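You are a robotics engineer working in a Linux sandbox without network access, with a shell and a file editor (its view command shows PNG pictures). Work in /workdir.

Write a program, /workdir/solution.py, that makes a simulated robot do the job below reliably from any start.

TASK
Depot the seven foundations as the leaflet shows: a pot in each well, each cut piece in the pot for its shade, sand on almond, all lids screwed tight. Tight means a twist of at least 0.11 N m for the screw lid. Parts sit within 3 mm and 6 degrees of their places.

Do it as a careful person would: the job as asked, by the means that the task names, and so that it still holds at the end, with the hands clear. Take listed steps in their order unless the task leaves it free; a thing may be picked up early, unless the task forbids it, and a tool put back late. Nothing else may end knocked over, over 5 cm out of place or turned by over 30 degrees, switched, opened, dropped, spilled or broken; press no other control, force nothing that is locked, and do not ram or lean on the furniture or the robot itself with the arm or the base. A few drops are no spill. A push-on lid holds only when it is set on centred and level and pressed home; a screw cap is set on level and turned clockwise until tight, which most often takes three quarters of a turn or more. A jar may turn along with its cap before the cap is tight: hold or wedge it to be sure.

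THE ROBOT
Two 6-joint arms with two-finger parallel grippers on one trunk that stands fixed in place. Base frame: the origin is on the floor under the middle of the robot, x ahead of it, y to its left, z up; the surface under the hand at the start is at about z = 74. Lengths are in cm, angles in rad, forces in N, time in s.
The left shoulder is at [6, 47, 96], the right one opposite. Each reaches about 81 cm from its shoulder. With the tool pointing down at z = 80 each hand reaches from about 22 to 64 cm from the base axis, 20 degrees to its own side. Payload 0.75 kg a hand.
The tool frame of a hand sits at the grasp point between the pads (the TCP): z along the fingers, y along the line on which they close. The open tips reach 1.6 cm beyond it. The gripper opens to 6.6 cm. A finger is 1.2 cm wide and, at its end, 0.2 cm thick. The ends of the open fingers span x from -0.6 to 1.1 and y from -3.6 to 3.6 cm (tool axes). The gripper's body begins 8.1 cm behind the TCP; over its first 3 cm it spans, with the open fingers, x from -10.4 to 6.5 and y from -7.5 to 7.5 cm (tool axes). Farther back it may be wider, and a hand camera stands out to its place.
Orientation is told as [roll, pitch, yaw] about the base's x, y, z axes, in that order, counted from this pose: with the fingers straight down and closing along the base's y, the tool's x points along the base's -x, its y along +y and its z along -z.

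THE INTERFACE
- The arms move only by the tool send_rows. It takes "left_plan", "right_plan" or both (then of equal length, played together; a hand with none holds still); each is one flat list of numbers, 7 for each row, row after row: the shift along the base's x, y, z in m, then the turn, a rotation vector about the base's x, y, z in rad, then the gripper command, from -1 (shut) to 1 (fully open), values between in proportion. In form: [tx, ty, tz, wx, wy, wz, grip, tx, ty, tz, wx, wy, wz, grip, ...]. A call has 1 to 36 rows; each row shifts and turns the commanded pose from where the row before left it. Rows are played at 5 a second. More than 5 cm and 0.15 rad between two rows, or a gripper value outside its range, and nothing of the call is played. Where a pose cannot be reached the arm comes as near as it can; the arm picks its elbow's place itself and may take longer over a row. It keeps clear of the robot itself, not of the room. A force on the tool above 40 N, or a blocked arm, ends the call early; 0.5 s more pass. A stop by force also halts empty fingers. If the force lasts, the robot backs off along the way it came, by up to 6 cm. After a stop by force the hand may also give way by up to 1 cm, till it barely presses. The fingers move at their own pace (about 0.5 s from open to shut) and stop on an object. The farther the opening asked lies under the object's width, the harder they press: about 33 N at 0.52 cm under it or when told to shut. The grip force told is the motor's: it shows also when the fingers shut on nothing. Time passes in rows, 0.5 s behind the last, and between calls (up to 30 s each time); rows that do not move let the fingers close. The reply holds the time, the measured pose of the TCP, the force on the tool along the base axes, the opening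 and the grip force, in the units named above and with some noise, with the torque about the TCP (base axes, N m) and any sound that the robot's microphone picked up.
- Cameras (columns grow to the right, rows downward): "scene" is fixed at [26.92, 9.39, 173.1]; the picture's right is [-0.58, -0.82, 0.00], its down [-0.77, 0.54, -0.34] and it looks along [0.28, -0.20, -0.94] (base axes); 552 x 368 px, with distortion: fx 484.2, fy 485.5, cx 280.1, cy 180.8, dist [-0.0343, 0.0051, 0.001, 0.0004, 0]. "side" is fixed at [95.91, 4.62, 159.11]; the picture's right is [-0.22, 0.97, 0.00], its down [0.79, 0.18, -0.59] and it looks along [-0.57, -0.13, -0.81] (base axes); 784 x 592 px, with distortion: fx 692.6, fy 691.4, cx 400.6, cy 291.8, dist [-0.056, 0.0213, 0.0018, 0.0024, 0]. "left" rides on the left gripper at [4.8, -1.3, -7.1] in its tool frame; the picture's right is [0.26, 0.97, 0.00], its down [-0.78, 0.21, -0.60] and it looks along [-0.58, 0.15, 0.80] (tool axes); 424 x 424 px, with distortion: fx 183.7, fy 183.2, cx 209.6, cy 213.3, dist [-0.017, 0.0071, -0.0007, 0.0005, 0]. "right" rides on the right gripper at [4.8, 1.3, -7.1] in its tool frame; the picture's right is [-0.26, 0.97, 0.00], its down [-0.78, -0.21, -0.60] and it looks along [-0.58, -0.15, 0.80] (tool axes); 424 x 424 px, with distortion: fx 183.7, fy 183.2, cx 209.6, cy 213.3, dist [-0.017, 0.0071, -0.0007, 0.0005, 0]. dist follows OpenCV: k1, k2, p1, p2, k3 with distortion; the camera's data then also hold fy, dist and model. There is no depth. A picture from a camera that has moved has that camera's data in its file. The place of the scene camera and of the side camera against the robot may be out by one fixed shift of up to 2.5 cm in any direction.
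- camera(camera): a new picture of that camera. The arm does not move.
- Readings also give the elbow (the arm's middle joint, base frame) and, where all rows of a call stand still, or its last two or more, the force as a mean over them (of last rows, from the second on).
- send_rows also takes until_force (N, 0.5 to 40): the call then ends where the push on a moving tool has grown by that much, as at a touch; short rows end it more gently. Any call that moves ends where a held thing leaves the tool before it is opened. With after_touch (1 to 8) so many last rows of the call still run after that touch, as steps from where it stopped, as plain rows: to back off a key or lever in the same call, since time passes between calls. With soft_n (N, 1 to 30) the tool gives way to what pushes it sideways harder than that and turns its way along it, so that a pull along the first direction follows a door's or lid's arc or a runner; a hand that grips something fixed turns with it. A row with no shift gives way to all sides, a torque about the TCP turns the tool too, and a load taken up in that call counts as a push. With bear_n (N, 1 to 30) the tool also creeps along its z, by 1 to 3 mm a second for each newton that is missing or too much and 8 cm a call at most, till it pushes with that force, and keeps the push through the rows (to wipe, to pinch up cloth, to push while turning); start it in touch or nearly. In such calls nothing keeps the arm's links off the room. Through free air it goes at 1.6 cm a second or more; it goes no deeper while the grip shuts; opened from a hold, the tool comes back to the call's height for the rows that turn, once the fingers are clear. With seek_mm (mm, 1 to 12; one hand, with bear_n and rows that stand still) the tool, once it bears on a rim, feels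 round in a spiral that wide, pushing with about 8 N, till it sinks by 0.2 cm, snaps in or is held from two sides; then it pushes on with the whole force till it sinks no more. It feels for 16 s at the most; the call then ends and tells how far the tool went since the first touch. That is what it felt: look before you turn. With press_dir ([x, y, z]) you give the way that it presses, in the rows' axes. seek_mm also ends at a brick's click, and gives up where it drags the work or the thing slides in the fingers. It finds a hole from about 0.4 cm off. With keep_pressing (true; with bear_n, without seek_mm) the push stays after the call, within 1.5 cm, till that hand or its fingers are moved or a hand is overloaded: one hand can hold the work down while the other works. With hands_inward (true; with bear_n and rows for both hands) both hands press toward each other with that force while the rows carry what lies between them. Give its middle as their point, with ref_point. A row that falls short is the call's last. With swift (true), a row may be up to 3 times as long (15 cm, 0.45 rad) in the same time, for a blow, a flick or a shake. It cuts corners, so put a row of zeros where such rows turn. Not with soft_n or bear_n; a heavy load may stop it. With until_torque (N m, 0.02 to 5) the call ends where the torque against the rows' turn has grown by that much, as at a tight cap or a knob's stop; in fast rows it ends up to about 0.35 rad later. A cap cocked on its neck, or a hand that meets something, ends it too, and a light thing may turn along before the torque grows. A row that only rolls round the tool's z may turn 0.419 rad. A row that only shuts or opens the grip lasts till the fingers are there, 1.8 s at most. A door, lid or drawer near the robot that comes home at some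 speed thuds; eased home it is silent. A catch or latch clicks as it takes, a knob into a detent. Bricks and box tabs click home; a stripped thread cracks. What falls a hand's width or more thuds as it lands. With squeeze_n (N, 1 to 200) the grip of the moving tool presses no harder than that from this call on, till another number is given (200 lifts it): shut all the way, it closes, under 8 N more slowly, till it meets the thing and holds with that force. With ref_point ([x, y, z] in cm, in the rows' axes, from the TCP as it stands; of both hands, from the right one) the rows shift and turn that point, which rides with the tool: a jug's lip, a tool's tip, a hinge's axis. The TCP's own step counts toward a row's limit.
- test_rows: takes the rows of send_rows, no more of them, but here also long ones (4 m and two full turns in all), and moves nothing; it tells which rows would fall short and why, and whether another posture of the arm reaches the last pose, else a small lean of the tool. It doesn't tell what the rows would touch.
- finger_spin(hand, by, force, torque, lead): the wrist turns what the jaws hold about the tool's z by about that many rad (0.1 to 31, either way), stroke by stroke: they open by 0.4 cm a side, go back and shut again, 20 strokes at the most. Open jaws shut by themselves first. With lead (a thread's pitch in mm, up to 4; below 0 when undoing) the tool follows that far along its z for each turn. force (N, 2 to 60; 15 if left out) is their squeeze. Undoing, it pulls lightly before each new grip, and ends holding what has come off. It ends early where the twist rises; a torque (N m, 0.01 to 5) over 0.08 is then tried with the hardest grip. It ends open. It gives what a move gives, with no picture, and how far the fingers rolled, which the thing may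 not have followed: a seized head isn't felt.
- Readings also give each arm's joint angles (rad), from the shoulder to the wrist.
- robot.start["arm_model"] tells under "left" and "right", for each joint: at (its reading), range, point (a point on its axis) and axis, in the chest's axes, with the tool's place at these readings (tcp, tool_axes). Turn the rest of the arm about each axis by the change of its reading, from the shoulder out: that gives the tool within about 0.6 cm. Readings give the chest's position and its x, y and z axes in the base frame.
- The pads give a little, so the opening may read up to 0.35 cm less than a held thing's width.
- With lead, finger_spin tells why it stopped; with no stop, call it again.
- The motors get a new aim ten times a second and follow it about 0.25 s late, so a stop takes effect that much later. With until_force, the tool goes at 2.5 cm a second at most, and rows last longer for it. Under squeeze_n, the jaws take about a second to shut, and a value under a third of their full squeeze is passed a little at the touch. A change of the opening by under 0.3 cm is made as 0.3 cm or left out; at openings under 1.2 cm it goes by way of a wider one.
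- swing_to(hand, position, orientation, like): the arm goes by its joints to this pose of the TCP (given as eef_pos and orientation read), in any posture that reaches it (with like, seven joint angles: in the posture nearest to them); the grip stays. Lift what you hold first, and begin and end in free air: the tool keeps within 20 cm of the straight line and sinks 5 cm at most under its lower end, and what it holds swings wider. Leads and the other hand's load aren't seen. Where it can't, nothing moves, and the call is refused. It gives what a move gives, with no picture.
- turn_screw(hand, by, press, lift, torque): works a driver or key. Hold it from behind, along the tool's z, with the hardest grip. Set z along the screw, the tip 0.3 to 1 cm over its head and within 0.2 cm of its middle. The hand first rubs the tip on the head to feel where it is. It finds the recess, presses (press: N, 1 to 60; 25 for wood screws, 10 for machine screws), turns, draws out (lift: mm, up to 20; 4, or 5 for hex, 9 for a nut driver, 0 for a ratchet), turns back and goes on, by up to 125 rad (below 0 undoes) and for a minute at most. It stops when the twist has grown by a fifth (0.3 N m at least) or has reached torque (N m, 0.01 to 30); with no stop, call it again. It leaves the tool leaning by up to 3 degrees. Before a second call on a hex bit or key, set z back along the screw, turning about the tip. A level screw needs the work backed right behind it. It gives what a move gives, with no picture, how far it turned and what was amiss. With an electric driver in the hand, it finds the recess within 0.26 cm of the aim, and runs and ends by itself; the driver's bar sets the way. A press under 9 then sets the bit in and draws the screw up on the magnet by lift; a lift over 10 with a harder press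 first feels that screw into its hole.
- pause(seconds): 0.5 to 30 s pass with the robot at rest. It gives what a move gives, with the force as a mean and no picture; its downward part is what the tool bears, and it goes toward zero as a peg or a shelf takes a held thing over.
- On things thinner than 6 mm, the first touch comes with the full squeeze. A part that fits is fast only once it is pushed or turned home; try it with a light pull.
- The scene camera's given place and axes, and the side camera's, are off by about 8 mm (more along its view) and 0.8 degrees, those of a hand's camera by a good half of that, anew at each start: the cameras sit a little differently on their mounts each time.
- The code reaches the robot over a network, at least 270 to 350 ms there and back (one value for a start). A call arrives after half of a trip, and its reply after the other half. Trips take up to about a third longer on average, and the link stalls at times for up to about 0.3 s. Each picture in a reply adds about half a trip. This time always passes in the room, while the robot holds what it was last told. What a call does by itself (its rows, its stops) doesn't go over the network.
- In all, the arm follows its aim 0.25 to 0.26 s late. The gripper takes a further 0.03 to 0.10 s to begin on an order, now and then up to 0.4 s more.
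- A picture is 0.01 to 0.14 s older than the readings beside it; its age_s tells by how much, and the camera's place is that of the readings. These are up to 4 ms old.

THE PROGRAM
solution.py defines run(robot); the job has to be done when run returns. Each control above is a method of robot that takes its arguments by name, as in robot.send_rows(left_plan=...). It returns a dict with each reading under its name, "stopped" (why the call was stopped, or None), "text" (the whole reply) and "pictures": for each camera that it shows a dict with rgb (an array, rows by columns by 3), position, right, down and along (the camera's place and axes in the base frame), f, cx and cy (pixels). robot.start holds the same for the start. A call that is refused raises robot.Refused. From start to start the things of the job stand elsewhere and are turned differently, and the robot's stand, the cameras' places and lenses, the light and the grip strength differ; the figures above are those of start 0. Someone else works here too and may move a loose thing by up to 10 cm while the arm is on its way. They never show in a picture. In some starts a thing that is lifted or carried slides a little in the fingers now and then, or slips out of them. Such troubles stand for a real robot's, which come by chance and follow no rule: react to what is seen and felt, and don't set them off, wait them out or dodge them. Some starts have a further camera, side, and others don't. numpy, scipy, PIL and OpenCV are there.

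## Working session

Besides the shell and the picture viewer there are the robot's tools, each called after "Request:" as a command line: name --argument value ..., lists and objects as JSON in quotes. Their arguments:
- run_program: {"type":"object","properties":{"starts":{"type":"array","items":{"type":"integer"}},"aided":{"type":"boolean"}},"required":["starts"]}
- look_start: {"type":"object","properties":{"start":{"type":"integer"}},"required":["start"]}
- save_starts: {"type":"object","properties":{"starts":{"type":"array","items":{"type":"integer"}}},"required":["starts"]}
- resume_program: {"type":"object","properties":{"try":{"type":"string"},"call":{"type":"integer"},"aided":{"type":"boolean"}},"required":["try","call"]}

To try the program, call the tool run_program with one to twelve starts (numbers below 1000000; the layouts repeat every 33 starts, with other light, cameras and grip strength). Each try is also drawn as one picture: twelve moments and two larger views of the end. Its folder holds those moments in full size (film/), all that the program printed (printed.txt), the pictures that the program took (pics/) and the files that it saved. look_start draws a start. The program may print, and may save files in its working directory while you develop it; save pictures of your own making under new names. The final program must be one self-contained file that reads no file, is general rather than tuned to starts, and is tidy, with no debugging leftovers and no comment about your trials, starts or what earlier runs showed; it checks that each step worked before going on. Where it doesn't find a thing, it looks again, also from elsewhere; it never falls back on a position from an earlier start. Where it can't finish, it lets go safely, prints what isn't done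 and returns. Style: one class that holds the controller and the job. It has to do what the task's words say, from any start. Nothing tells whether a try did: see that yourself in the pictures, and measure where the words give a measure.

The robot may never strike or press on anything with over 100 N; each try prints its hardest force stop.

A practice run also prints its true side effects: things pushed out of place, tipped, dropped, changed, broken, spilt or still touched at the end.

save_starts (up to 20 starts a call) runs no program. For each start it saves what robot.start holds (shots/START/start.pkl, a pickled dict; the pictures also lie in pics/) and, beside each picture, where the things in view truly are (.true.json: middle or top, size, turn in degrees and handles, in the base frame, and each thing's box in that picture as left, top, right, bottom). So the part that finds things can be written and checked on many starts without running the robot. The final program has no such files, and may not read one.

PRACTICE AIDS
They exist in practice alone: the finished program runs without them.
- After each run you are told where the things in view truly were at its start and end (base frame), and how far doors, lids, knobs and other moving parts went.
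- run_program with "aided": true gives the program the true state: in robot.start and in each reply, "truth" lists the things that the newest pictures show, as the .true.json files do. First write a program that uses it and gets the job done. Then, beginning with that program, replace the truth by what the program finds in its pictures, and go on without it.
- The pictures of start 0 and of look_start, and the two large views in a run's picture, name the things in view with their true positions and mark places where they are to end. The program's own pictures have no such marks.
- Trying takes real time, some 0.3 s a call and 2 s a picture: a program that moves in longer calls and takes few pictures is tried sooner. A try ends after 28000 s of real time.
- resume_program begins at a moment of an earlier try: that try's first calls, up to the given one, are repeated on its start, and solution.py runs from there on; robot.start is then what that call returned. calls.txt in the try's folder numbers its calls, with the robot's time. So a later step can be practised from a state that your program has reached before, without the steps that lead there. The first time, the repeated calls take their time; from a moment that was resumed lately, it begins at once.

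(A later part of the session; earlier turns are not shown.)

```bash
cd /workdir; sed -n 278,470p src/d_job.py
```

```text
        """Put the held thing down on the nearest free place of the mat that this grip can reach, or else right here."""
        thing = arm.held
        self.move(arm, self.within_reach(arm, shifted(self.tool(arm), 2.0 * Z)), hold=2)
        here, yaw = self.held_pose(arm)[:3, 3], yaw_of(self.held_pose(arm))
        spots, opening = sorted(self.free_spots(thing), key=lambda spot: norm(spot - here)), thing.kind.width + 0.8
        goals = (pose(spot, turn((yaw + change) * Z)) for spot in spots for change in sorted(ANY_TURN[::2], key=abs))
        goals = (goal for goal in goals if self.comfort(arm, goal @ inv(arm.hold), opening, [thing]) is not None)
        self.put_down(arm, next(goals, resting(thing.kind, here, yaw)))

    def back_off(self, arm, width):
        """Open the fingers beyond the width and draw the hand up."""
        arm.held = None
        self.play(arm, [arm.q], then=max(arm.width, width) + 0.7, hold=1, free=False)
        self.move(arm, self.within_reach(arm, shifted(self.tool(arm), 4 * Z)), hold=2)

    def note_filled(self, arm, piece, well):
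        """Note a piece as lying in the well's pot.  The next look at it checks that."""
        piece.loose, well.lookout = False, (arm, self.tool(arm))
        well.pieces.append(piece)

    def recover(self, thing):
        """Clear the hand and look for the thing that was lost.  A piece found nowhere else may still be on its stick."""
        arm, carried = self.active, self.active.held
        print("LOST", thing and thing.kind.name, "held" if arm.held else "", self.tool(arm)[:3, 3], arm.width, "call", self.robot.n)  #DBG
        if carried:
            carried.pose, arm.held = self.held_pose(arm), None
            self.play(arm, [], hold=5, free=False)
            if arm.width > carried.kind.width - 0.6:
                arm.held = carried
                return self.set_aside(arm)
        self.back_off(arm, thing.kind.width if thing else 0)
        for well in (well for well in self.wells if well.pot and not well.lid):
            if carried and carried.kind is not POT and norm((carried.pose - well.pose)[:2, 3]) < 1:
                if carried.kind is not LID:
                    return self.note_filled(arm, carried, well)
                if well.pieces:
                    return self.check_lid(arm, carried, well)
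        if thing:
            self.things = [other for other in self.things if other is not thing]
            self.search(thing.kind, thing.pose[:3, 3])
            if self.missing(thing.kind) and not carried and on_stick(thing):
                self.things.append(thing)

    # ------------------------------------------------------------ pots

    def insert_pot(self, arm, goal):
        """Dip one corner into the well, push it into the well's corner, then level the pot and lower it."""
        inward = np.sign(arm.base[:3, 3] - goal[:3, 3]) * (1, 1, 0)
        corner = goal[:3, 3] + POT_HALF * inward

        def slanted(slant, push, height):
            frame = nudge(goal, np.r_[push * inward + height * Z, slant * np.cross(Z, inward)], corner)
            return frame @ inv(arm.hold)

        self.travel(arm, slanted(0.1, -0.25, WELL_DEPTH + 0.9))
        self.look(arm)
        self.move(arm, slanted(0.1, -0.25, WELL_DEPTH + 0.2), hold=2)
        self.settle(arm, slanted(0.1, -0.25, WELL_DEPTH + 0.2), 0.12, 0.15, 0.02)
        for stage in ((0.1, -0.25, WELL_DEPTH - 0.5), (0.1, 0.25, WELL_DEPTH - 0.6), (0, 0.2, -0.1), (0, 0, -0.2)):
            self.move(arm, slanted(*stage), step=0.4, hold=1, free=False)
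        error = twist_between(goal, self.held_pose(arm))
        print("   inserted", error)  #DBG
        return error[2] < 0.3

    @staticmethod
    def holds_pot(views, well):
        """Whether the views show a pot in a well that had none so far.  If so, it is noted."""
        fit = find_neck(best_views(views, well.pose[:3, 3], 2), on_white(POT), well.pose)
        if not well.pot: print("   neck", well.shade, round(fit.score, 2), fit.matched, fit.twist[:2])  #DBG
        if well.pot or fit.score < 0.8 or fit.matched < 25:
            return False
        well.pot = make_thing(POT, fit.pose, loose=False)
        return True

    def place_pot(self, well):
        if well.pot:
            return True
        plan = self.fetch(POT, well.pose, -1)
        if not self.insert_pot(plan.arm, plan.goal):
            self.set_aside(plan.arm)
            return False
        self.let_go(plan.arm)
        view = self.look(plan.arm)
        self.note("placed", view, POT, well.pose)  #DBG
        if not self.holds_pot([view], well):
            raise self.Lost(plan.thing)
        self.things = [well.pot if thing is plan.thing else thing for thing in self.things]
        return True

    # ------------------------------------------------------------ pieces

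    def look_round(self, well):
        """Views of a pot from above and from two sides where the fingers do not hide it."""
        arm, above = well.lookout
        width, neck = 2 * PIECE_RADIUS + 0.7, carry(well.pose, LID_RIM[0] + POT_HEIGHT * Z)
        self.take_turn(arm)
        self.travel(arm, above, width=width)
        views = [self.look(arm)]
        sides = [tool for tool in (shifted(above, shift) for shift in circle(5.5, 16)[0])
                 if self.reaches(arm, tool) and self.room(carry(tool, hand_points(width))) > 0.8
                 and in_sight(views[0], project(altered(views[0], pose=tool @ arm.mount), neck)).mean() > 0.8]
        for tool in max(itertools.combinations(sides, 2), key=lambda pair: norm(pair[0] - pair[1]), default=sides):
            self.travel(arm, tool)
            views.append(self.look(arm))
        return views

    @staticmethod
    def fit_contents(views, well):
        """Fit a pot's neck, and the top of each piece in it as if none lay on it."""
        neck = find_neck(views, POT, well.pose)
        seats = well.pose[2, 3] + POT_FLOOR + np.cumsum([0] + [lower.kind.height for lower in well.pieces[:-1]])
        faces = [find_face(views, piece.kind, pose((*neck.pose[:2, 3], seat))) for piece, seat in zip(well.pieces, seats)]
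        return Record(neck=neck, faces=faces, seat=seats[-1], score=neck.share + faces[-1].share + 0.2 * len(views))

    def examine(self, well):
        """Measure a pot and the top piece in it, leaving out a view that disagrees with the others."""
        piece, views = well.pieces[-1], self.look_round(well)
        fits = [self.fit_contents(some, well) for some in (views, *itertools.combinations(views, 2))]
        best = max(fits, key=lambda fit: fit.score)
        well.pot.pose = pose((*best.neck.pose[:2, 3], well.pose[2, 3]))
        piece.pose = pose((*best.faces[-1].pose[:2, 3], best.seat))
        print("   piece", piece.kind.name, len(views), [round(fit.score, 2) for fit in fits], [round(fit.share, 2) for fit in best.faces], (piece.pose - well.pot.pose)[:2, 3], "pot", best.neck.twist[:2], self.offsets(well))  #DBG
        for view in views: self.note("examine", view, piece.kind, piece.pose, well.pot.pose)  #DBG
        face = project(views[0], carry(piece.pose, PIECE_RIM[0] / 2 + piece.kind.height * Z))
        if np.median(warmth(sample(views[0].rgb, face))) < 15 or fits[0].faces[0].share > fits[0].faces[-1].share + 0.05:
            raise self.Lost(well.pieces.pop())

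    def slide(self, arm, well, shift):
        """Slide the pieces in a pot, with the shut fingertips resting lightly on their top."""
        piece = well.pieces[-1]
        ignore, top = [well.pot, *well.pieces], piece.pose[2, 3] + piece.kind.height
        stances = ((self.stance(arm, piece.kind, piece.pose, lean, 0, ignore, FIRM_REACH), lean) for lean in UPRIGHT)
        yaw, lean = next((stance for stance in stances if stance[0] is not None), (None, None))
        if yaw is None:
            return
        fingers = hand_points(0) @ pointing(yaw, lean).T
        lowest = fingers[:, 2].min()
        inside = fingers[fingers[:, 2] < lowest + well.pose[2, 3] + POT_HEIGHT - top + 0.1]
        skid = turn(self.bearing(arm, piece.pose[:3, 3]) * Z) @ (SKID * X)
        start = well.pot.pose[:3, 3] - (inside.min(0) + inside.max(0) + shift) / 2 - skid
        touch, shift = pose((*start[:2], top - lowest), pointing(yaw, lean)), shift - skid
        arm.hold = inv(touch) @ pose((*well.pot.pose[:2, 3], top))
        self.travel(arm, shifted(touch, 2.0 * Z), width=0)
        self.look(arm)
        self.move(arm, shifted(touch, 1.1 * Z), step=0.7, hold=2)
        self.settle(arm, shifted(touch, 1.0 * Z), 0.06, 0.2, 0.03)
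        self.move(arm, shifted(touch, 0.4 * Z), step=0.5, hold=2)
        pressed = self.joints(arm, shifted(touch, -0.2 * Z))
        self.move(arm, shifted(touch, -0.2 * Z), step=0.3, hold=1, free=False)
        goal = self.held_pose(arm)[:3, 3] + shift
        print("      touch", round(np.degrees(lean)), twist_between(touch, self.tool(arm))[:3], arm.reply[arm.name + "_ft_force"], "shift", shift)  #DBG
        for _ in range(10):
            miss = goal - self.held_pose(arm)[:3, 3]
            if miss @ shift < 0.04 * norm(shift):
                break
            pressed[3:5] += 0.6 * self.reach_step(arm, miss)[0]
            self.play(arm, [pressed], free=False)
        print("      slid", _, goal - self.held_pose(arm)[:3, 3], arm.reply[arm.name + "_ft_force"], "call", self.robot.n)  #DBG
        self.move(arm, shifted(self.tool(arm), 2.0 * Z), step=1.0, hold=2)

    def centre(self, well):
        """Check that the pieces lie in the middle of their pot, and slide them there if not."""
        piece = well.pieces[-1]
        self.examine(well)
        for _ in range(4):
            shift = np.mean([(well.pot.pose - each.pose)[:3, 3] for each in well.pieces], 0) * (1, 1, 0)
            if norm(shift) < CENTRED:
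                break
            before = piece.pose
            self.slide(well.lookout[0], well, shift)
            self.examine(well)
            for lower in well.pieces[:-1]:
                lower.pose = shifted(lower.pose, (piece.pose - before)[:3, 3])

    def drop_piece(self, kind, well):
        """Lower the piece into the pot's neck as far as the fingers allow and release it there."""
        rim = well.pose[2, 3] + POT_HEIGHT
        plan = self.fetch(kind, shifted(well.pose, (POT_HEIGHT - 0.2) * Z), 0, [well.pot, *well.pieces])
        arm, piece = plan.arm, plan.thing
        self.bring(arm, shifted(plan.goal, 0.2 * Z), 1.6)
        for height in (0.7, 0.0):
            self.check_hold(arm)
            goal = pose((*well.pot.pose[:2, 3], rim), plan.goal[:3, :3])
            tool = goal @ inv(arm.hold)
            hand = carry(tool, hand_points(kind.width))
            tool = shifted(tool, (rim + 0.25 + height - hand[norm(hand - goal[:3, 3], axis=1) < 4, 2].min()) * Z)
            self.move(arm, tool, step=0.7, hold=2)
        n = self.robot.n  #DBG
        rest = self.ease(arm, (tool @ arm.hold)[:3, 3], 0.05, (-0.15, 0.15), 30)
        self.note("drop", self.hand_view(arm), kind, self.held_pose(arm), goal)  #DBG
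        print("   at", twist_between(goal, self.held_pose(arm)), "tries", self.robot.n - n - 1, "call", self.robot.n)  #DBG
        self.let_go(arm, rest)
        self.note_filled(arm, piece, well)
```

```bash
cd /workdir; cat src/c_ctl.py
```

```text
class Depotter:
    """Controls both arms and does the job."""

    class Lost(Exception):
        """A move was stopped, or the thing given as the argument is not where it was thought to be."""

    def __init__(self, robot):
        self.robot = robot
        self.arms = [self.make_arm(name) for name in ("left", "right")]
        self.left, self.right = self.arms
        self.active = self.left
        self.things = [make_thing(kind, pose((STICK_X, y, PIECE_Z))) for y, kind in zip(STICK_Y, PIECES)]
        self.wells = [Record(pose=pose((0, y, PALETTE_Z - WELL_DEPTH)), shade=shade, due=[kind], pot=None, pieces=[],
                             lookout=None, lid=None, set_ons=0, turned=0.0, twists=[0.0], tight=False)
                      for y, shade, kind in zip(WELL_Y, SHADES, PIECES)]
        self.wells[-1].due.append(PIECES[-1])
        self.failed_grips, self.trouble = [], None

    # ------------------------------------------------------------ arm model

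    def make_arm(self, name):
        start = self.robot.start
        shoulder = np.array(start["arm_model"][name]["point"][1]) + start["chest position"]
        arm = Record(name=name, shoulder=shoulder, base=pose(shoulder), grip=OPEN, held=None, parked=False, reply=start,
                     mount=pose(MOUNT[name][:3], turn(MOUNT[name][3:])), errors=np.zeros(24),
                     error_covariance=ERROR_PRIOR,
                     lag=np.r_[np.zeros(6), SAG, FRICTION_BAND, np.zeros(6)], balance=np.ones(3, np.float32),
                     lag_covariance=np.diag(np.r_[AIM_DOUBT, SAG_DOUBT, 0.3 * FRICTION_BAND, [0.003] * 6] ** 2))
        self.read(arm, start)
        arm.aim = self.resting_aim(arm)
        return arm

    @staticmethod
    def read(arm, reply):
        axes = Rotation.from_euler("xyz", reply[arm.name + "_orientation"]).as_matrix() @ DOWN
        arm.q = backward(pose(np.array(reply[arm.name + "_eef_pos"]) - arm.shoulder, axes))
        arm.width = reply[arm.name + "_gripper_width"]

    @staticmethod
    def tool(arm, q=None, errors=None):
        """True pose of the tool.  The errors are joint offsets and twists of the shoulder, the hand and the result."""
        offsets, shoulder, hand, local = (arm.errors if errors is None else errors).reshape(4, 6)
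        linkage = forward((arm.q if q is None else q) + offsets)
        return nudge(nudge(arm.base, shoulder) @ linkage @ nudge(np.eye(4), hand), local)

    @staticmethod
    def joints(arm, tool):
        offsets, shoulder, hand, local = arm.errors.reshape(4, 6)
        return backward(inv(nudge(arm.base, shoulder)) @ nudge(tool, -local) @ inv(nudge(np.eye(4), hand))) - offsets

    @staticmethod
    def from_platform(arm, q):
        """Distance of the hand from the robot's shelf, as it is read and as it truly is."""
        hands = [carry(forward(angles), OPEN_HAND) + arm.shoulder for angles in (q, q + arm.errors[:6])]
        return above_block(np.concatenate(hands), PLATFORM, PLATFORM_Z).min()

    def reaches(self, arm, tool, reach=REACH):
        if norm(wrist_of(tool) - arm.base[:3, 3] - arm.errors[6:9]) > reach + 1.5:
            return False
        q = self.joints(arm, tool)
        return bool(norm(wrist_of(forward(q))) < reach and (q > JOINT_LOW).all() and (q < JOINT_HIGH).all()
                    and self.from_platform(arm, q) > 0.8)

    # ------------------------------------------------------------ motion

    @staticmethod
    def lag_terms(q, side):
        """How sag under the hand's weight, friction and drift add to each commanded joint angle."""
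        heights = [carry(forward(q + step), -10 * Z)[2] for step in np.r_[np.zeros((1, 6)), 1e-4 * np.eye(6)]]
        return np.c_[np.diag((heights[0] - np.array(heights[1:])) / 1e-4), -np.diag(side), np.eye(6)]

    def learn_lag(self, arm, start, side):
        """Update the lag model, whose first part corrects the known aim, from where the joints came to rest."""
        moved = arm.q - start
        side = np.where((side == 0) & (np.abs(moved) > 0.002), np.sign(moved), side)
        aimed = backward(arm.aim)
        by_aim = inv(jacobian(forward, aimed))
        by_aim[:, 3:] = by_aim[:, 3:] @ arm.aim[:3, :3]
        terms = np.c_[by_aim, self.lag_terms(arm.q, side)][side != 0]
        arm.lag_covariance[18:, 18:] += np.eye(6) * (0.003 ** 2 * norm(moved) + 0.0002 ** 2)
        noise = (0.002 ** 2 * np.eye(6) + by_aim @ AIM_JITTER @ by_aim.T)[side != 0][:, side != 0]
        surprise = (arm.q - aimed)[side != 0] - terms @ arm.lag
        size = surprise @ np.linalg.solve(terms @ arm.lag_covariance @ terms.T + noise, surprise)
        self.robot.stat("lag", arm.name, size, side, surprise, norm(moved))  #DBG
        if size > 60: print("      SHORT", round(size), surprise, side, "call", self.robot.n)  #DBG
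        lost = np.diag(np.r_[2 * AIM_DOUBT, np.zeros(18)] ** 2) * (size > 60)
        arm.lag_covariance += lost
        gain = arm.lag_covariance @ terms.T @ inv(terms @ arm.lag_covariance @ terms.T + noise)
        arm.lag = arm.lag + gain @ surprise
        arm.lag_covariance = arm.lag_covariance - gain @ terms @ arm.lag_covariance + lost
        arm.aim = shifted(arm.aim, arm.lag[:3]) @ pose(rotation=turn(arm.lag[3:6]))
        arm.lag[:6] = 0

    def resting_aim(self, arm):
        """The command that holds the arm where it is."""
        return forward(arm.q - self.lag_terms(arm.q, np.zeros(6)) @ arm.lag[6:])

    def lose_aim(self, arm):
        """After a stop the robot goes on from about where it is."""
        arm.aim = self.resting_aim(arm)
        arm.lag_covariance[:6, :6] += np.diag((2 * AIM_DOUBT) ** 2)

    def play(self, arm, path, width=None, hold=0, then=None, free=True, lead=True, **options):
        """Follow a list of joint vectors, leading each joint by its lag, and stand for hold rows.

        The fingers go to width on the way and to then at the end.  Free tells that the hand touches nothing.
        """
        arm.grip = arm.grip if width is None else min(width, OPEN)
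        start, here, side, rows = arm.q, arm.q, np.zeros(6), []
        before = self.tool(arm)
        for q in path:
            moving = np.abs(q - here) > 0.0007
            side, here = (np.where(moving, np.sign(q - here), side), np.where(moving, q, here)) if lead else (side, q)
            step = twist_between(arm.aim, forward(here - self.lag_terms(here, side) @ arm.lag[6:]))
            count = int(max(norm(step[:3]) / 4.8, norm(step[3:]) / 0.145)) + 1
            row = np.round(step / count / ROW_UNITS, 4)
            rows += [[*row, 2 * arm.grip / OPEN - 1]] * count
            arm.aim = nudge(arm.aim, count * row * ROW_UNITS)
        arm.grip = arm.grip if then is None else min(then, OPEN)
        rows += [[0] * 6 + [2 * arm.grip / OPEN - 1]] * max(hold, not rows)
        for first in range(0, len(rows), 36):
            plan = [float(value) for row in rows[first:first + 36] for value in row]
            try:
                arm.reply = self.robot.send_rows(**{arm.name + "_plan": plan}, **options)
            except self.robot.Refused:
                arm.reply = {**arm.reply, "stopped": "refused"}
            if arm.reply["stopped"]:
                break
        self.read(arm, arm.reply)
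        self.forget_local_error(arm, twist_between(before, self.tool(arm)))
        stop = arm.reply["stopped"] or ""
        if stop:
            print("      STOPPED", stop[:150], arm.width, "call", self.robot.n)  #DBG
            self.lose_aim(arm)
        elif free and hold:
            self.learn_lag(arm, start, side)
        if arm.held and (stop or arm.width < arm.held.kind.width - 0.6):
            raise self.Lost(arm.held)
        if stop and "until_torque" not in options:
            raise self.Lost(None)

    @staticmethod
    def forget_local_error(arm, travel):
        keep = np.r_[np.ones(18), np.full(6, np.exp(-norm(travel[:3]) / 15 - norm(travel[3:]) / 1.0))]
        arm.errors = arm.errors * keep
        arm.error_covariance = arm.error_covariance * np.outer(keep, keep)
        arm.error_covariance[18:, 18:] += np.diag(LOCAL_ERROR ** 2 * (1 - keep[18:] ** 2))

    @staticmethod
    def fractions(twist, step, ease):
        """Stations along a stretch, closer together toward its end if it is to be eased."""
        length = max(norm(twist[:3]) / step, norm(twist[3:]) / (0.035 * step))
        stations = np.linspace(0, 1, int(length * (1.6 if ease else 1)) + 2)[1:]
        return np.sin(stations * np.pi / 2) if ease else stations

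    def line(self, arm, targets, step=2.0, start=None):
        """Joint path along straight lines through the target poses."""
        path, start = [], self.tool(arm) if start is None else start
        for index, target in enumerate(targets):
            twist = twist_between(start, target)
            if norm(twist) < 1e-6:
                continue
            path += [self.joints(arm, nudge(start, part * twist))
                     for part in self.fractions(twist, step, index == len(targets) - 1)]
            start = target
        return path

    def sweep(self, arm, start, end, step=3.6):
        """Joint path between two poses on which the wrist goes straight."""
        first, last = self.joints(arm, start), self.joints(arm, end)
        wrists = wrist_of(forward(first)), wrist_of(forward(last))
        size = np.r_[wrists[1] - wrists[0], np.abs(last - first)[3:].max(), 0, 0]
        return [np.r_[arm_angles(wrists[0] + part * size[:3]), (first + part * (last - first))[3:]]
                for part in self.fractions(size, step, True)]

    def move(self, arm, *targets, step=2.0, **options):
        self.play(arm, self.line(arm, targets, step), **options)

    def settle(self, arm, target, level, height, angle, tries=6, free=True):
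        """Bring the fingertips to the target within the given limits, moving as few joints as will do."""
        limits = np.array([level, level, height, angle, angle, angle])
        for _ in range(tries):
            error = twist_between(self.tool(arm) @ pose(TIP), target @ pose(TIP)) / limits
            if np.abs(error).max() < 1:
                return True
            effect = jacobian(lambda q: self.tool(arm, q) @ pose(TIP), arm.q) / limits[:, None]
            for joints in ([3, 4, 5], [2, 3, 4, 5], [0, 2, 3, 4, 5], [0, 1, 2, 3, 4, 5]):
                step = np.linalg.lstsq(effect[:, joints], error, rcond=None)[0]
                if np.abs(effect[:, joints] @ step - error).max() < 0.7:
                    break
            self.robot.stat("settle", arm.name, error * limits, joints)  #DBG
            self.play(arm, [arm.q + np.eye(6)[:, joints] @ step], hold=2, free=free)
        return False

    def reach_step(self, arm, miss):
        """The turns of forearm and wrist that shift what is held sideways, and that of the shoulder for its height."""
        effect = jacobian(lambda q: self.tool(arm, q) @ arm.hold, arm.q)
        return np.linalg.solve(effect[:2, 3:5], miss[:2]), miss[2] / effect[2, 1]

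    def ease(self, arm, goal, level, heights, tries, check=None, guided=-np.inf):
        """Let the joints creep till the held thing's foot is over the goal and between the two heights.

        The wrist centres it.  The shoulder sets its height, pushed too gently to slip and only while it is well
        centred.  While it is too high, check may measure the goal anew.  The longer it has been below the height
        from which on it is guided, the less exact it need be.  Returns the joints at which the arm rests, or None
        if the tries run out or the thing does not follow the wrist.
        """
        start, rest, leeway, too_high = arm.q, arm.q.copy(), level, True
        for count in range(tries):
            if check and too_high and count % 6 == 5:
                goal = check()
            miss = goal - self.held_pose(arm)[:3, 3]
            aside, too_low, too_high = norm(miss[:2]), -miss[2] < heights[0], -miss[2] > heights[1]
            self.robot.stat("ease", arm.name, miss, arm.q, 0)  #DBG
            leeway += 0.2 * max(guided + miss[2], 0)
            if aside < leeway and not (too_low or too_high) and count >= 2:
                return rest
            if norm(miss) > 1 or np.abs(arm.q - start)[3:5].max() > 0.045:
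                break
            step, sink = self.reach_step(arm, miss)
            push = 0.8 * arm.lag[13] + 0.4 * max(abs(sink) - 0.005, 0)
            wanted = too_low or too_high and aside < max(1.5 * level, -miss[2] - 0.15)
            rest[3:5] += 0.3 * step
            self.play(arm, [rest + wanted * np.sign(sink) * push * np.eye(6)[1]], hold=int(wanted), free=False, lead=False)
            rest[1] = arm.q[1]
        return None

    def room(self, points, ignore=()):
        """Least distance of the points from all that stands on the table.  The leaflet is never close beside a thing."""
        beside = [4.5 - norm(points - thing.pose[:3, 3], axis=1) for thing in ignore if thing]
        gaps = [above_block(points, RACK, RACK_Z), np.max([from_leaflet(points), *beside], 0)]
        gaps += [above_post(points, np.array([STICK_X, y]), STICK_RADIUS, STICK_Z) for y in STICK_Y]
        gaps += [from_thing(points, thing.kind, thing.pose) for thing in self.things
                 if not any(thing is other for other in ignore)]
        return float(np.min(gaps))

    @staticmethod
    def headroom(points):
        """Least height of the points above the table, the mat and the palette."""
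        return float(np.min([points[:, 2] - TABLE_Z, above_block(points, MAT, MAT_Z),
                             above_block(points, np.add(PALETTE, (-0.7, 0.7, -0.7, 0.7)), PALETTE_Z)]))

    @staticmethod
    def load_points(arm):
        points = hand_points(arm.width)
        return np.r_[points, hull_of(arm.held.kind, arm.hold)] if arm.held else points

    def travel(self, arm, target, **options):
        """Go to a pose in free air by the lowest way that clears everything."""
        start, points = self.tool(arm), self.load_points(arm)

        def clearance(q):
            swept = carry(self.tool(arm, q), points)
            return min(self.room(swept, [arm.held]), self.headroom(swept), self.from_platform(arm, q))

        at_ends = min(clearance(arm.q), clearance(self.joints(arm, target)))
        far = norm((target - start)[:2, 3]) > 8
        for rise in (0, 2, 4, 6, 8, 11, 14)[int(far):]:
            height = min(start[2, 3], target[2, 3]) + rise
            first, last = (self.within_reach(arm, shifted(end, max(height - end[2, 3], 0) * Z)) for end in (start, target))
            if all(clearance(q) > min(1.5, at_ends + rise / 2 - 0.1) for q in self.sweep(arm, first, last, 1.5)):
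                break
        path = self.line(arm, [first]) + self.sweep(arm, first, last) + self.line(arm, [target], start=last)
        self.play(arm, path, **{"hold": 2, **options})

    @staticmethod
    def within_reach(arm, tool):
        """The pose, drawn toward the shoulder if it lies too far out."""
        outward = wrist_of(tool) - arm.base[:3, 3] - arm.errors[6:9]
        return shifted(tool, -outward * max(1 - (REACH + 0.5) / norm(outward), 0) * (1, 1, 0))

    # ------------------------------------------------------------ calibration

    def picture(self, name):
        return make_view(self.robot.camera(camera=name)["pictures"][name])

    def hand_view(self, arm, view=None, q=None):
        """The hand camera's picture at its pose in the work frame, with the fingers masked."""
        view = view or self.picture(arm.name)
        view = hide(altered(view, pose=arm.mount, rgb=view.rgb * arm.balance), finger_hulls(arm.width), 2)
        return altered(view, pose=self.tool(arm, q) @ arm.mount)

    def doubt(self, arm, q=None):
        """How the tool's pose depends on the arm's errors, and its covariance."""
        sensitivity = jacobian(lambda errors: self.tool(arm, q, errors), arm.errors)
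        return sensitivity, sensitivity @ arm.error_covariance @ sensitivity.T

    def correct(self, arm, fit, q=None, slack=spread(0.01, 0.0005)):
        """Update the arm's errors from the fit, about the TCP, of a body whose place is known."""
        sensitivity, covariance = self.doubt(arm, q)
        noise = inv(fit.information + inv(spread(10.0, 1.0)))
        gain = arm.error_covariance @ sensitivity.T @ inv(covariance + noise + slack)
        arm.errors = arm.errors - gain @ noise @ fit.evidence
        arm.error_covariance = arm.error_covariance - gain @ sensitivity @ arm.error_covariance

    def register(self, arm, view, q=None, search=False):
        """Correct the arm's model by where the view shows the fixture.  Returns the corrected view."""
        covariance, pivot = self.doubt(arm, q)[1], self.tool(arm, q)[:3, 3]
        if search:
            found = search_fixture(view, np.zeros(2), 9, np.radians([-6, -3, 0, 3, 6]), np.radians([-4, 0, 4]))
            fit = fit_edges([view], fixture_edges, found.pose, spread(2.0, 0.08), (2, 1.5), pivot)
            fit.evidence = fit.information @ twist_between(pose(pivot), fit.pose @ pose(pivot))
        else:
            bare = hide(view, [hull_of(thing.kind, self.tool(arm) @ arm.hold if thing is arm.held else thing.pose)
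                               for thing in self.things])
            doubt = 25 * np.sqrt(np.trace(covariance[:3, :3])) + 200 * np.sqrt(np.trace(covariance[3:, 3:]))
            reaches = [reach for reach in (10, 7, 5, 4) if reach < 2 * doubt] + [3, 2, 1.5]
            fit = fit_edges([bare], fixture_edges, np.eye(4), 4 * covariance, reaches, pivot)
        view.fit = fit  #DBG
        registered = fit.matched >= (150 if search else 30) and fit.share >= (0.6 if search else 0.45)
        if registered:
            self.correct(arm, fit, q)
        return altered(view, pose=self.tool(arm, q) @ arm.mount, registered=registered)

    def look(self, arm):
        return self.register(arm, self.hand_view(arm))

    def find_fixture(self):
        """Set the work frame from the first camera that shows the fixture.  Returns whether one does."""
        for name in ("scene", "side", "left", "right"):
            if name in self.robot.start["pictures"]:
                yaws, tilts = np.radians(np.arange(-45, 46, 3)), np.radians([-4, 0, 4] if name in MOUNT else [0])
                fit = search_fixture(self.picture(name), TABLE_MIDDLE, 28, yaws, tilts)
                print("fixture", name, round(fit.share, 2), fit.matched)  #DBG
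                if fit.share > 0.4 and fit.matched > 120:
                    work = pose(carry(fit.pose, PALETTE_Z * Z) * (1, 1, 0), turn(yaw_of(fit.pose) * Z))
                    for arm in self.arms:
                        arm.base = inv(work) @ pose(arm.shoulder)
                    return True
        for arm in self.arms:
            self.play(arm, self.sweep(arm, self.tool(arm), arm.base @ PARKED), hold=2)
        return False

    def park(self, arm):
        if not arm.parked:
            self.travel(arm, arm.base @ PARKED, hold=0)
            arm.parked = True

    def take_turn(self, arm):
        """Clear the table for this arm."""
        self.park(self.right if arm is self.left else self.left)
        self.active, arm.parked = arm, False

    def survey_poses(self, arm):
        """Poses from which the hand camera sees the fixture and this arm's half of the table."""
        side = 1 if arm is self.left else -1
        for x, y, z, yaw, lean in SURVEY:
            options = (pose((x - back, side * (y + back), z), pointing(np.radians(side * yaw), np.radians(lean)))
                       for back in range(15))
            yield next(tool for tool in options if self.reaches(arm, tool))

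    def calibrate(self, arm):
        """Tour the survey poses; find the camera's mount from the fingers and the arm's errors from the fixture.

        Returns the views, or none if too few of them show the fixture.
        """
        self.take_turn(arm)
        arm.errors, arm.error_covariance = np.zeros(24), ERROR_PRIOR
        shots, registered = [], 0
        for target in self.survey_poses(arm):
            self.play(arm, self.sweep(arm, self.tool(arm), target), width=OPEN, hold=3)
            shots.append((self.picture(arm.name), arm.q))
        fingers = find_fingers([view for view, _ in shots], arm.mount)
        arm.mount = inv(fingers.pose) @ arm.mount
        print(arm.name, "fingers", fingers.matched, round(fingers.share, 2), end=" | ")  #DBG
        for view, q in shots:
            view = self.register(arm, self.hand_view(arm, view, q), q, search=registered < 3)
            registered += view.registered
            self.forget_local_error(arm, np.full(6, 100.0))
            print(view.fit.matched, round(view.fit.share, 2), end="; " if q is not arm.q else "\n")  #DBG
        if registered < 4:
            return []
        arm.balance = arm.balance * white_balance([self.hand_view(arm, view, q) for view, q in shots])
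        return [self.hand_view(arm, view, q) for view, q in shots]
```

```bash
cd /workdir; cat src/b_obj.py
```

```text
# ---------------------------------------------------------------- the loose things
# Each thing's frame lies in the middle of its underside, with z along its axis.

POT_HALF, POT_SHOULDER, POT_HEIGHT, POT_FLOOR = 1.8, 1.7, 2.44, 0.52
LID_RADIUS, LID_HEIGHT, LID_PITCH = 1.85, 1.1, 0.32
LID_START, LID_END = 0.38, 0.68  # how far the lid reaches over the neck when set on and when tight
TIGHT = 0.11  # N m
GIVE = 0.03  # by so much the hand gives, unread, when it rests on something
SKID = 0.08  # by so much the fingertips move outward as they come to rest on something
FREE_TURN = 5.3  # about so far a lid turns before it begins to bind
PIECE_RADIUS, PIECE_Z = 0.9, 81.1
CENTRED = 0.12  # a piece that lies farther than this from the middle of its pot is slid there
POT_BODY = rounded_rectangle((-1.815, 1.815, -1.815, 1.815), 0.42, 0.3)
LID_RIM, LID_TOP, LID_WINDOW = circle(1.855, 64), circle(1.835, 64), circle(1.413, 44)
PIECE_RIM = circle(0.89, 40)
LANDMARK_SLACK = spread((0.01, 0.01, 0.5), 0.05)  # a piece seen from above tells little of height and tilt


def neck_edges(eye):
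    """The far top and the near foot of the neck, and the near top and the far foot of its bore."""
    rings = ((1.53, 2.46, -1, -1), (1.535, 1.89, -1, 1), (1.28, 2.48, 1, 1), (1.315, 1.77, 1, -1))
    edges = [(ring_edges(circle(radius, 44), height, bright), bright * near) for radius, height, bright, near in rings]
    return np.concatenate([ring[side * facing(ring, eye) > 0] for ring, side in edges])


def pot_edges(eye):
    return np.concatenate([silhouette(POT_BODY, 0.09, POT_SHOULDER, eye), neck_edges(eye)])


def ring_edges(outline, height, bright):
    points, normals = outline
    return np.c_[points + height * Z, np.cross(Z, normals), bright * normals]


def lid_edges(eye):
    """The near foot and the far top of the dark skirt, and the clear window in the top."""
    foot, top, window = ring_edges(LID_RIM, 0.09, 1), ring_edges(LID_TOP, 1.0, 1), ring_edges(LID_WINDOW, LID_HEIGHT, -1)
    return np.concatenate([foot[facing(foot, eye) > 0.15], top[facing(top, eye) < 0.1], window])


def piece_edges(height, eye):
    return silhouette(PIECE_RIM, 0.05, height - 0.03, eye)


def face_edges(height, eye):
    """The part of a piece's top edge behind which its side does not show."""
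    edges = ring_edges(PIECE_RIM, height - 0.03, 1)
    return edges[facing(edges, eye) < 0.1]


def blueness(rgb):
    return rgb @ np.float32([-1.3, 0, 2.0])


def tint(rgb):
    return rgb @ np.float32([-2.3, 0, 2.6])


def lightness(rgb):
    return rgb @ np.float32([0.2, 0.3, 0.5])


def tones(rgb):
    """All three colours, with the dark ones drawn apart."""
    return 60 * np.log(np.maximum(rgb, 0) + 25)


def warmth(rgb):
    return 150 * (rgb[..., 0] - rgb[..., 2]) / (rgb.mean(-1) + 25)


# A kind of thing: its shape (hollow is the share of its outline within which it does not stand), how it looks
# (rings are radius, softness and weight of its round edges from above) and how it is gripped (turns are the
# hand's possible yaws about it).
ANY_TURN = np.radians(np.arange(-180, 180, 10))
UPRIGHT = np.radians(np.arange(0, 64, 3))
OVERHEAD = -np.radians([28, 31, 34, 37, 40, 43, 46, 49, 25, 22])  # leans that put the hand's camera above its fingertips
POT = Record(name="pot", count=6, outline=POT_BODY[0], hollow=0.1, height=POT_HEIGHT, width=2 * POT_HALF,
             edges=pot_edges, contrast=blueness, least=1.0, noise=0.5, clear=0.68, yaws=np.radians(np.arange(0, 90, 7.5)),
             cue=blueness, rings=((1.6, 0.15, -0.5), (2.0, 0.25, -0.3), (1.15, 0.15, 0.4)),
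             turns=np.radians([0, 90, 180, 270]), grip_height=1.27, squeeze=12)
LID = Record(name="lid", count=6, outline=LID_RIM[0], hollow=0.85, height=LID_HEIGHT, width=2 * LID_RADIUS,
             edges=lid_edges, contrast=tones, least=1.5, noise=0.5, clear=0.8, yaws=[0.0],
             cue=lightness, rings=((1.82, 0.15, 1.0),),
             turns=ANY_TURN, grip_height=0.55, squeeze=25)
PIECES = [Record(name=shade + " piece", count=1, outline=PIECE_RIM[0], hollow=0.1, height=height, width=2 * PIECE_RADIUS,
                 edges=partial(piece_edges, height), contrast=tones, least=1.5, noise=0.7, clear=0.75, yaws=[0.0],
                 cue=warmth, rings=((0.9, 0.15, -1.0),),
                 turns=ANY_TURN, grip_height=height - 0.35, squeeze=3)
          for shade, height in zip(SHADES, 1.04 - 0.025 * np.arange(7))]


def make_thing(kind, frame, loose=True):
    return Record(kind=kind, pose=frame, loose=loose, failures=0)


def hull_of(kind, frame):
    return carry(frame, np.r_[kind.outline, kind.outline + kind.height * Z])


def middle_of(kind, frame):
    return carry(frame, kind.height / 2 * Z)


def tilt_of(frame):
    return np.arccos(np.clip(frame[2, 2], -1, 1))


def yaw_of(frame):
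    return np.arctan2(frame[1, 0] - frame[0, 1], frame[0, 0] + frame[1, 1])


def on_stick(thing):
    return thing.pose[2, 3] > RACK_Z + 3


def over_palette(point):
    return above_block(point[None], PALETTE, 999)[0] < 0.5


def tinted(view, kind):
    return altered(view, grey=kind.contrast(view.rgb).astype(np.float32))


def on_white(kind):
    """Against the white palette only its tint shows a pot."""
    return altered(kind, contrast=tint, cue=tint) if kind is POT else kind


def ground(points):
    """Height of the table or the fixture under the points."""
    def within(area):
        return above_block(points, area, 999) < 0

    wells = np.any([within(area) for area in WELLS], 0)
    return np.select([within(RACK), wells, within(PALETTE), within(MAT)],
                     [RACK_Z, PALETTE_Z - WELL_DEPTH, PALETTE_Z, MAT_Z], TABLE_Z)


def resting(kind, position, yaw):
    """Pose in which a thing rests at this place: level, or aslant on an edge."""
    axes = turn(yaw * Z)
    foot = np.concatenate([part * kind.outline for part in np.linspace(0.96, kind.hollow, 10)]) @ axes.T
    foot[:, 2] = ground(foot + position)
    facets = ConvexHull(np.r_[foot, np.zeros((1, 3))]).equations
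    planes = [(facet[:3], -facet[3] / facet[2]) for facet in facets if facet[2] > 0.1]
    normal, height = min(planes, key=lambda plane: plane[1])
    return pose((*position[:2], height), turn(np.cross(Z, normal)) @ axes)


def restings(kind, position, yaws, doubt):
    """The different ways in which a thing may rest at these yaws, if its place is known only within the doubt."""
    frames = []
    for shift, yaw in itertools.product(doubt * np.array([0 * X, X, -X, Y, -Y]), yaws):
        frame = shifted(resting(kind, position + shift, yaw), -shift)
        if all(misfit(frame, other) > 1 for other in frames):
            frames.append(frame)
    return frames


def misfit(first, second):
    """How much two poses differ in height and tilt; from 1 on they rest in different ways."""
    return max(abs(first[2, 3] - second[2, 3]) / 0.35, norm(first[:3, 2] - second[:3, 2]) / 0.15)


def slope_field(view, kind):
    """Gradients as complex numbers, with all clear edges counting alike.

    A change of colour has no bright side, so its angle is doubled.  Returns the field and that factor.
    """
    down, right = np.gradient(cv2.GaussianBlur(view.grey, (0, 0), 1.0), axis=(0, 1))
    slopes = right + 1j * down
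    if slopes.ndim == 3:
        field, power = (slopes ** 2).mean(2) / ((np.abs(slopes) ** 2).mean(2) + kind.least ** 2), 2
    else:
        field, power = slopes / (np.abs(slopes) + kind.least), 1
    return np.dstack([field.real, field.imag]).astype(np.float32) * (view.hidden == 0)[..., None], power


def agreement(views, kind, frames, shifts=np.zeros((1, 3))):
    """How well the thing's edges agree with the views, from -1 to 1, for each pose moved by each shift."""
    scores, counts = np.zeros((len(frames), len(shifts))), np.full((len(frames), 1), 5.0)
    for view in views:
        field, power = slope_field(view, kind)
        for score, count, frame in zip(scores, counts, frames):
            _, pixels, normals, _ = edge_pixels(view, frame, kind.edges(carry(inv(frame), view.pose[:3, 3]))[::2])
            moves = project(view, middle_of(kind, frame) + shifts) - project(view, middle_of(kind, frame))
            slopes, normals = sample(field, pixels + moves[:, None], cv2.INTER_LINEAR), (normals @ (1, 1j)) ** power
            score += slopes[..., 0] @ normals.real + slopes[..., 1] @ normals.imag
            count += len(pixels)
    return scores / counts


def scan(views, kind, frames, shifts):
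    """Of the given poses, each moved by each of the shifts, the one that agrees best with the views."""
    scores = agreement(views, kind, frames, shifts)
    which, where = np.unravel_index(scores.argmax(), scores.shape)
    return shifted(frames[which], shifts[where])


def square_of_shifts(span, first=X, second=Y, step=0.12):
    steps = np.arange(-span, span + step / 2, step)
    return (steps[:, None, None] * first + steps[:, None] * second).reshape(-1, 3)


def refine(view, kind, guess, covariance, span, pivot=None):
    """Fit a thing in one view, searching across the line of sight by up to span.  The fit has a score."""
    view, pivot = tinted(view, kind), middle_of(kind, guess) if pivot is None else pivot
    start = scan([view], kind, [guess], square_of_shifts(span, *view.pose[:3, :2].T, 0.06))
    fit = fit_edges([view], kind.edges, guess, covariance, (2.5, 2, 1.5, 1.5), pivot, kind.least, kind.noise,
                    np.r_[(start - guess)[:3, 3], 0, 0, 0])
    return altered(fit, score=fit.share + agreement([view], kind, [fit.pose])[0, 0])


def measure(views, kind, position, span):
    """Fit a thing that stands within span of the position.  Returns the best fit."""
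    kind = on_white(kind) if over_palette(position) else kind
    views, fits = [tinted(view, kind) for view in views], []
    for frame in restings(kind, position, kind.yaws[::4], span):
        frame = scan(views, kind, [frame @ pose(rotation=turn(yaw * Z)) for yaw in kind.yaws], square_of_shifts(span))
        for _ in range(2):
            guess = min(restings(kind, frame[:3, 3], [yaw_of(frame)], 0.25), key=partial(misfit, frame))
            guess = shifted(guess, (middle_of(kind, frame) - middle_of(kind, guess)) * (1, 1, 0))
            aslant = tilt_of(guess) > 0.02
            lean, reaches = (0.07, (5, 4, 3, 2, 1.5, 1.5)) if aslant else (0.004, (3, 2, 1.5))
            fit = fit_edges(views, kind.edges, guess, spread((0.3, 0.3, 0.06), (lean, lean, 0.1)), reaches,
                            middle_of(kind, guess), kind.least, kind.noise)
            frame = fit.pose
        fits.append(altered(fit, score=fit.share + agreement(views, kind, [frame])[0, 0] - 0.03 * aslant))
    return max(fits, key=lambda fit: fit.score)


def view_weight(view, points):
    """How much a view counts at these points: the nearer and steeper it is, the more."""
    sight = points - view.pose[:3, 3]
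    seen = in_sight(view, project(view, points)) & (sight @ view.pose[:3, 2] > 1)
    return seen * sight[..., 2] ** 4 / norm(sight, axis=-1) ** 6


def best_views(views, point, count):
    return sorted(views, key=lambda view: -view_weight(view, point[None])[0])[:count]


def find_neck(views, kind, frame):
    """Fit the neck of a pot that stands in its well.  The fit has a score."""
    neck, views = altered(kind, edges=neck_edges), [tinted(view, kind) for view in views]
    fit = fit_edges(views, neck_edges, frame, spread((0.06, 0.06, 0.03), 0.003), (2, 1.5, 1.5), least=kind.least)
    return altered(fit, score=fit.share + agreement(views, neck, [fit.pose])[0, 0])


def find_face(views, kind, frame):
    """Fit the top of a piece that lies in its pot."""
    face, views = altered(kind, edges=partial(face_edges, kind.height)), [tinted(view, kind) for view in views]
    start = scan(views, face, [frame], square_of_shifts(0.42, step=0.06))
    return fit_edges(views, face.edges, frame, spread((0.3, 0.3, 0.02), 0.003), (2.5, 2, 1.5, 1.5), None,
                     kind.least, kind.noise, np.r_[(start - frame)[:3, 3], 0, 0, 0])


def find_lid(view, guess):
    """Fit a lid that sits on its pot."""
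    return refine(view, LID, guess, spread((0.1, 0.1, 0.2), 0.03), 0.4)


def find_under(view, lid_pose, piece):
    """Fit the piece that shows through a lid's window."""
    window = hide(altered(view, hidden=0 * view.hidden), [carry(lid_pose, LID_WINDOW[0] * 0.9 + LID_HEIGHT * Z)], 0)
    return find_face([altered(view, hidden=1 - window.hidden)], piece.kind, piece.pose)


def ring_votes(views, kind, grid, step):
    """For each point of a level grid, how clearly the thing's round edges lie about it."""
    slopes, weights = 0, 1e-15
    for view in views:
        tone = sample(kind.cue(view.rgb).astype(np.float32), project(view, grid), cv2.INTER_LINEAR)
        slope, weight = np.dstack(np.gradient(cv2.GaussianBlur(tone, (0, 0), 1.0))), view_weight(view, grid)
        slopes = slopes + slope * (weight / (norm(slope, axis=2) + 0.7 * kind.least))[..., None]
        weights = weights + weight
    offsets = np.dstack(np.mgrid[-18:19, -18:19]) * step
    distance = norm(offsets, axis=2) + 1e-9
    profile = sum(gain * np.exp(-0.5 * ((distance - radius) / soft) ** 2) / (radius * soft)
                  for radius, soft, gain in kind.rings)
    kernels = offsets * (profile / distance)[..., None] * step ** 2 / (2 * np.pi) ** 1.5
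    return sum(cv2.filter2D(slopes[..., axis] / weights, -1, kernels[..., axis]) for axis in (0, 1))


def detect(views, kind, near=None, step=0.15):
    """Fits of all that looks like this kind of thing, the clearest first.

    They are sought all over the table and the mat, or else near a given point and there also on the fixture.
    """
    grids = [plane_grid(WORK_AREA, support + 0.9 * kind.height, step) for support in (TABLE_Z, MAT_Z, PALETTE_Z, RACK_Z)]
    spots = plane_grid(WORK_AREA, TABLE_Z, step).reshape(-1, 3)
    palette, rack, leaflet = (gap.reshape(grids[0].shape[:2]) < 0.4 * kind.width for gap in (
        above_block(spots, PALETTE, 99), above_block(spots, RACK, 99), from_leaflet(spots) + 3))
    zones = [~(palette | rack | leaflet)] * 2
    if near is not None:
        zones = [zone & (norm(grids[0][..., :2] - near[:2], axis=2) < 15) for zone in (*zones, palette, rack)]
    looks = kind, kind, on_white(kind), on_white(kind)
    votes = np.max([ring_votes(views, look, grid, step) * zone for look, grid, zone in zip(looks, grids, zones)], 0)
    peaks = (votes == cv2.dilate(votes, np.ones((27, 27)))) & (votes > 0.2)
    fits = []
    for vote, spot in sorted(zip(votes[peaks], grids[0][peaks]), key=lambda peak: -peak[0])[:14]:
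        fit = measure(best_views(views, spot, 3), kind, spot, 0.7)
        fits.append(altered(fit, score=fit.score + 2 * vote))
    return sorted((fit for fit in fits if fit.score > kind.clear + 0.95), key=lambda fit: -fit.score)


# ---------------------------------------------------------------- room for the hand

def grip_pose(kind, yaw, lean):
    """Pose of the tool in the frame of the thing that it grips."""
    return pose(kind.grip_height * Z, pointing(yaw, lean)) @ pose((-0.25 - 0.35 * np.sin(lean), 0, -TIP[2]))


def hand_points(width):
    """Points on the surface of the fingers, the camera and the gripper's body, in the tool's frame."""
    depth, across, outward = (part.ravel() for part in np.meshgrid(
        [0, 0.4, 0.8, 1.3, 2, 3, 4, 5.5, 7, 8.5, 9.7], np.linspace(0, 1, 4), [0, 1]))
    finger = np.c_[-0.17 - 0.364 * depth + across * (0.96 + 0.57 * depth),
                   width / 2 + 0.1 * depth + outward * (0.21 + 0.33 * depth), TIP[2] - depth]
    body = np.array([(x, y, z) for z, count in ((-8.1, 13), (-13, 7))
                     for x in np.linspace(-10.4, 6.5, count) for y in np.linspace(-7.5, 7.5, count)])
    camera = np.array([[6.5, y, -6.8] for y in (-3, 0, 3)])
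    return np.r_[finger, finger * (1, -1, 1), camera, body[(body[:, 0] > -6) | (np.abs(body[:, 1]) < 5.1)]]


OPEN_HAND = hand_points(OPEN)


def from_thing(points, kind, frame):
    local = carry(inv(frame), points)
    if kind is POT:
        return above_block(local, (-POT_HALF, POT_HALF, -POT_HALF, POT_HALF), kind.height)
    return above_post(local, np.zeros(2), kind.width / 2, kind.height)


def from_leaflet(points):
    """Distance from the room that the leaflet may take up behind the rack."""
    return np.maximum((17.5 + 0.25 * (points[:, 2] - TABLE_Z) - points[:, 0]), np.abs(points[:, 1] + 1) - 24)
```

```bash
cd /workdir; awk '$1>=228 && $1<=270' runs/049_start309/calls.txt; python t142.py 049_start309 list 225 270; python t142.py 049_start309 zoom 231 233 243 245 258 260 266
```

```text
228 508.8 s send_rows
229 509.2 s camera
230 511.5 s send_rows
231 511.8 s camera
232 520.8 s send_rows
233 523.5 s send_rows
234 531.7 s send_rows
235 535.3 s send_rows
236 535.7 s camera
237 538.4 s send_rows
238 541.4 s send_rows
239 543.1 s send_rows
240 551.5 s send_rows
241 559.5 s send_rows
242 561.2 s send_rows
243 561.5 s camera
244 563.6 s send_rows
245 563.9 s camera
246 566.0 s send_rows
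247 567.1 s send_rows
248 568.1 s send_rows
249 569.2 s send_rows
250 570.3 s send_rows
251 571.4 s send_rows
252 572.7 s send_rows
253 574.7 s send_rows
254 599.0 s send_rows
255 601.0 s send_rows
256 609.2 s send_rows
257 610.6 s send_rows
258 610.9 s camera
259 615.0 s send_rows
260 615.4 s camera
261 619.7 s send_rows
262 620.3 s camera
263 624.5 s send_rows
264 624.9 s camera
265 636.8 s send_rows
266 637.1 s camera
267 639.0 s send_rows
268 641.1 s send_rows
269 648.0 s send_rows
270 648.4 s camera
227 506.8 265_left [47.3  6.3 81.1] 12
229 509.2 267_left [46.3 11.9 81.2] 12
231 511.8 269_left [41.9  5.5 80.8] 11
236 535.7 275_right [56.3 -0.3 83.9] 8
243 561.5 283_right [46.9 -1.6 79.5] 8
245 563.9 285_right [47.  -1.6 78.7] 8
258 610.9 299_right [44.7 -5.1 90. ] 37
260 615.4 301_right [45.2 -3.2 89.7] 36
262 620.3 303_right [46.  -3.5 90. ] 37
264 624.9 305_right [46.  -4.4 89.8] 38
266 637.1 308_right [44.  -5.8 79. ] 10
270 648.4 312_right [ 41.8 -10.2  90. ] 37
```

View /workdir/v/a.png

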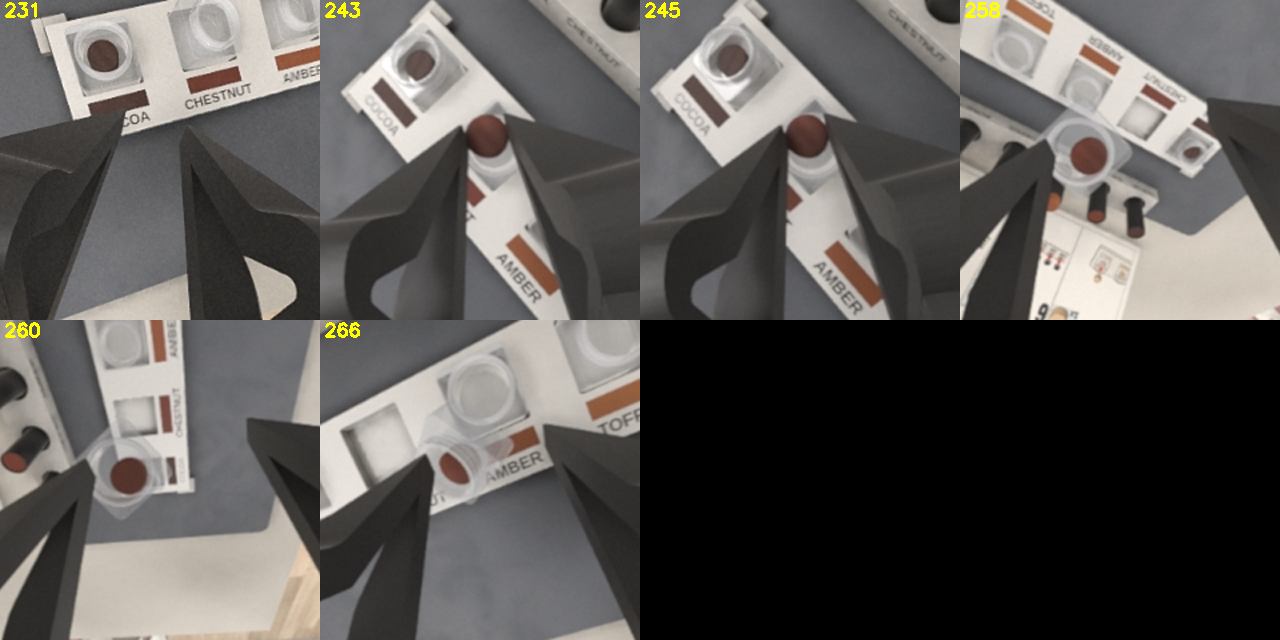

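```bash
cd /workdir; ls runs/049_start309 runs/049_start309/film; cat runs/049_start309/printed.txt | head -30; cat runs/049_start309/pics/285_right.json
```

```text
runs/049_start309:
calls.txt
film
film.png
pics
printed.txt
solution.py

runs/049_start309/film:
00_0s.png
01_58s.png
02_125s.png
03_208s.png
04_331s.png
05_521s.png
06_890s.png
07_1098s.png
08_1369s.png
09_1713s.png
10_2107s.png
11_2518s.png
Not done - chestnut well: chestnut piece, lid, tightening
{"position": [47.7, -2.83, 88.55], "right": [0.768, -0.626, -0.1356], "down": [-0.6365, -0.7695, -0.0525], "along": [-0.0715, 0.1266, -0.9894], "f": 183.7, "cx": 209.6, "cy": 213.3, "fy": 183.2, "dist": [-0.017, 0.0071, -0.0007, 0.0005, 0], "model": "radial", "age_s": 0.033}
```

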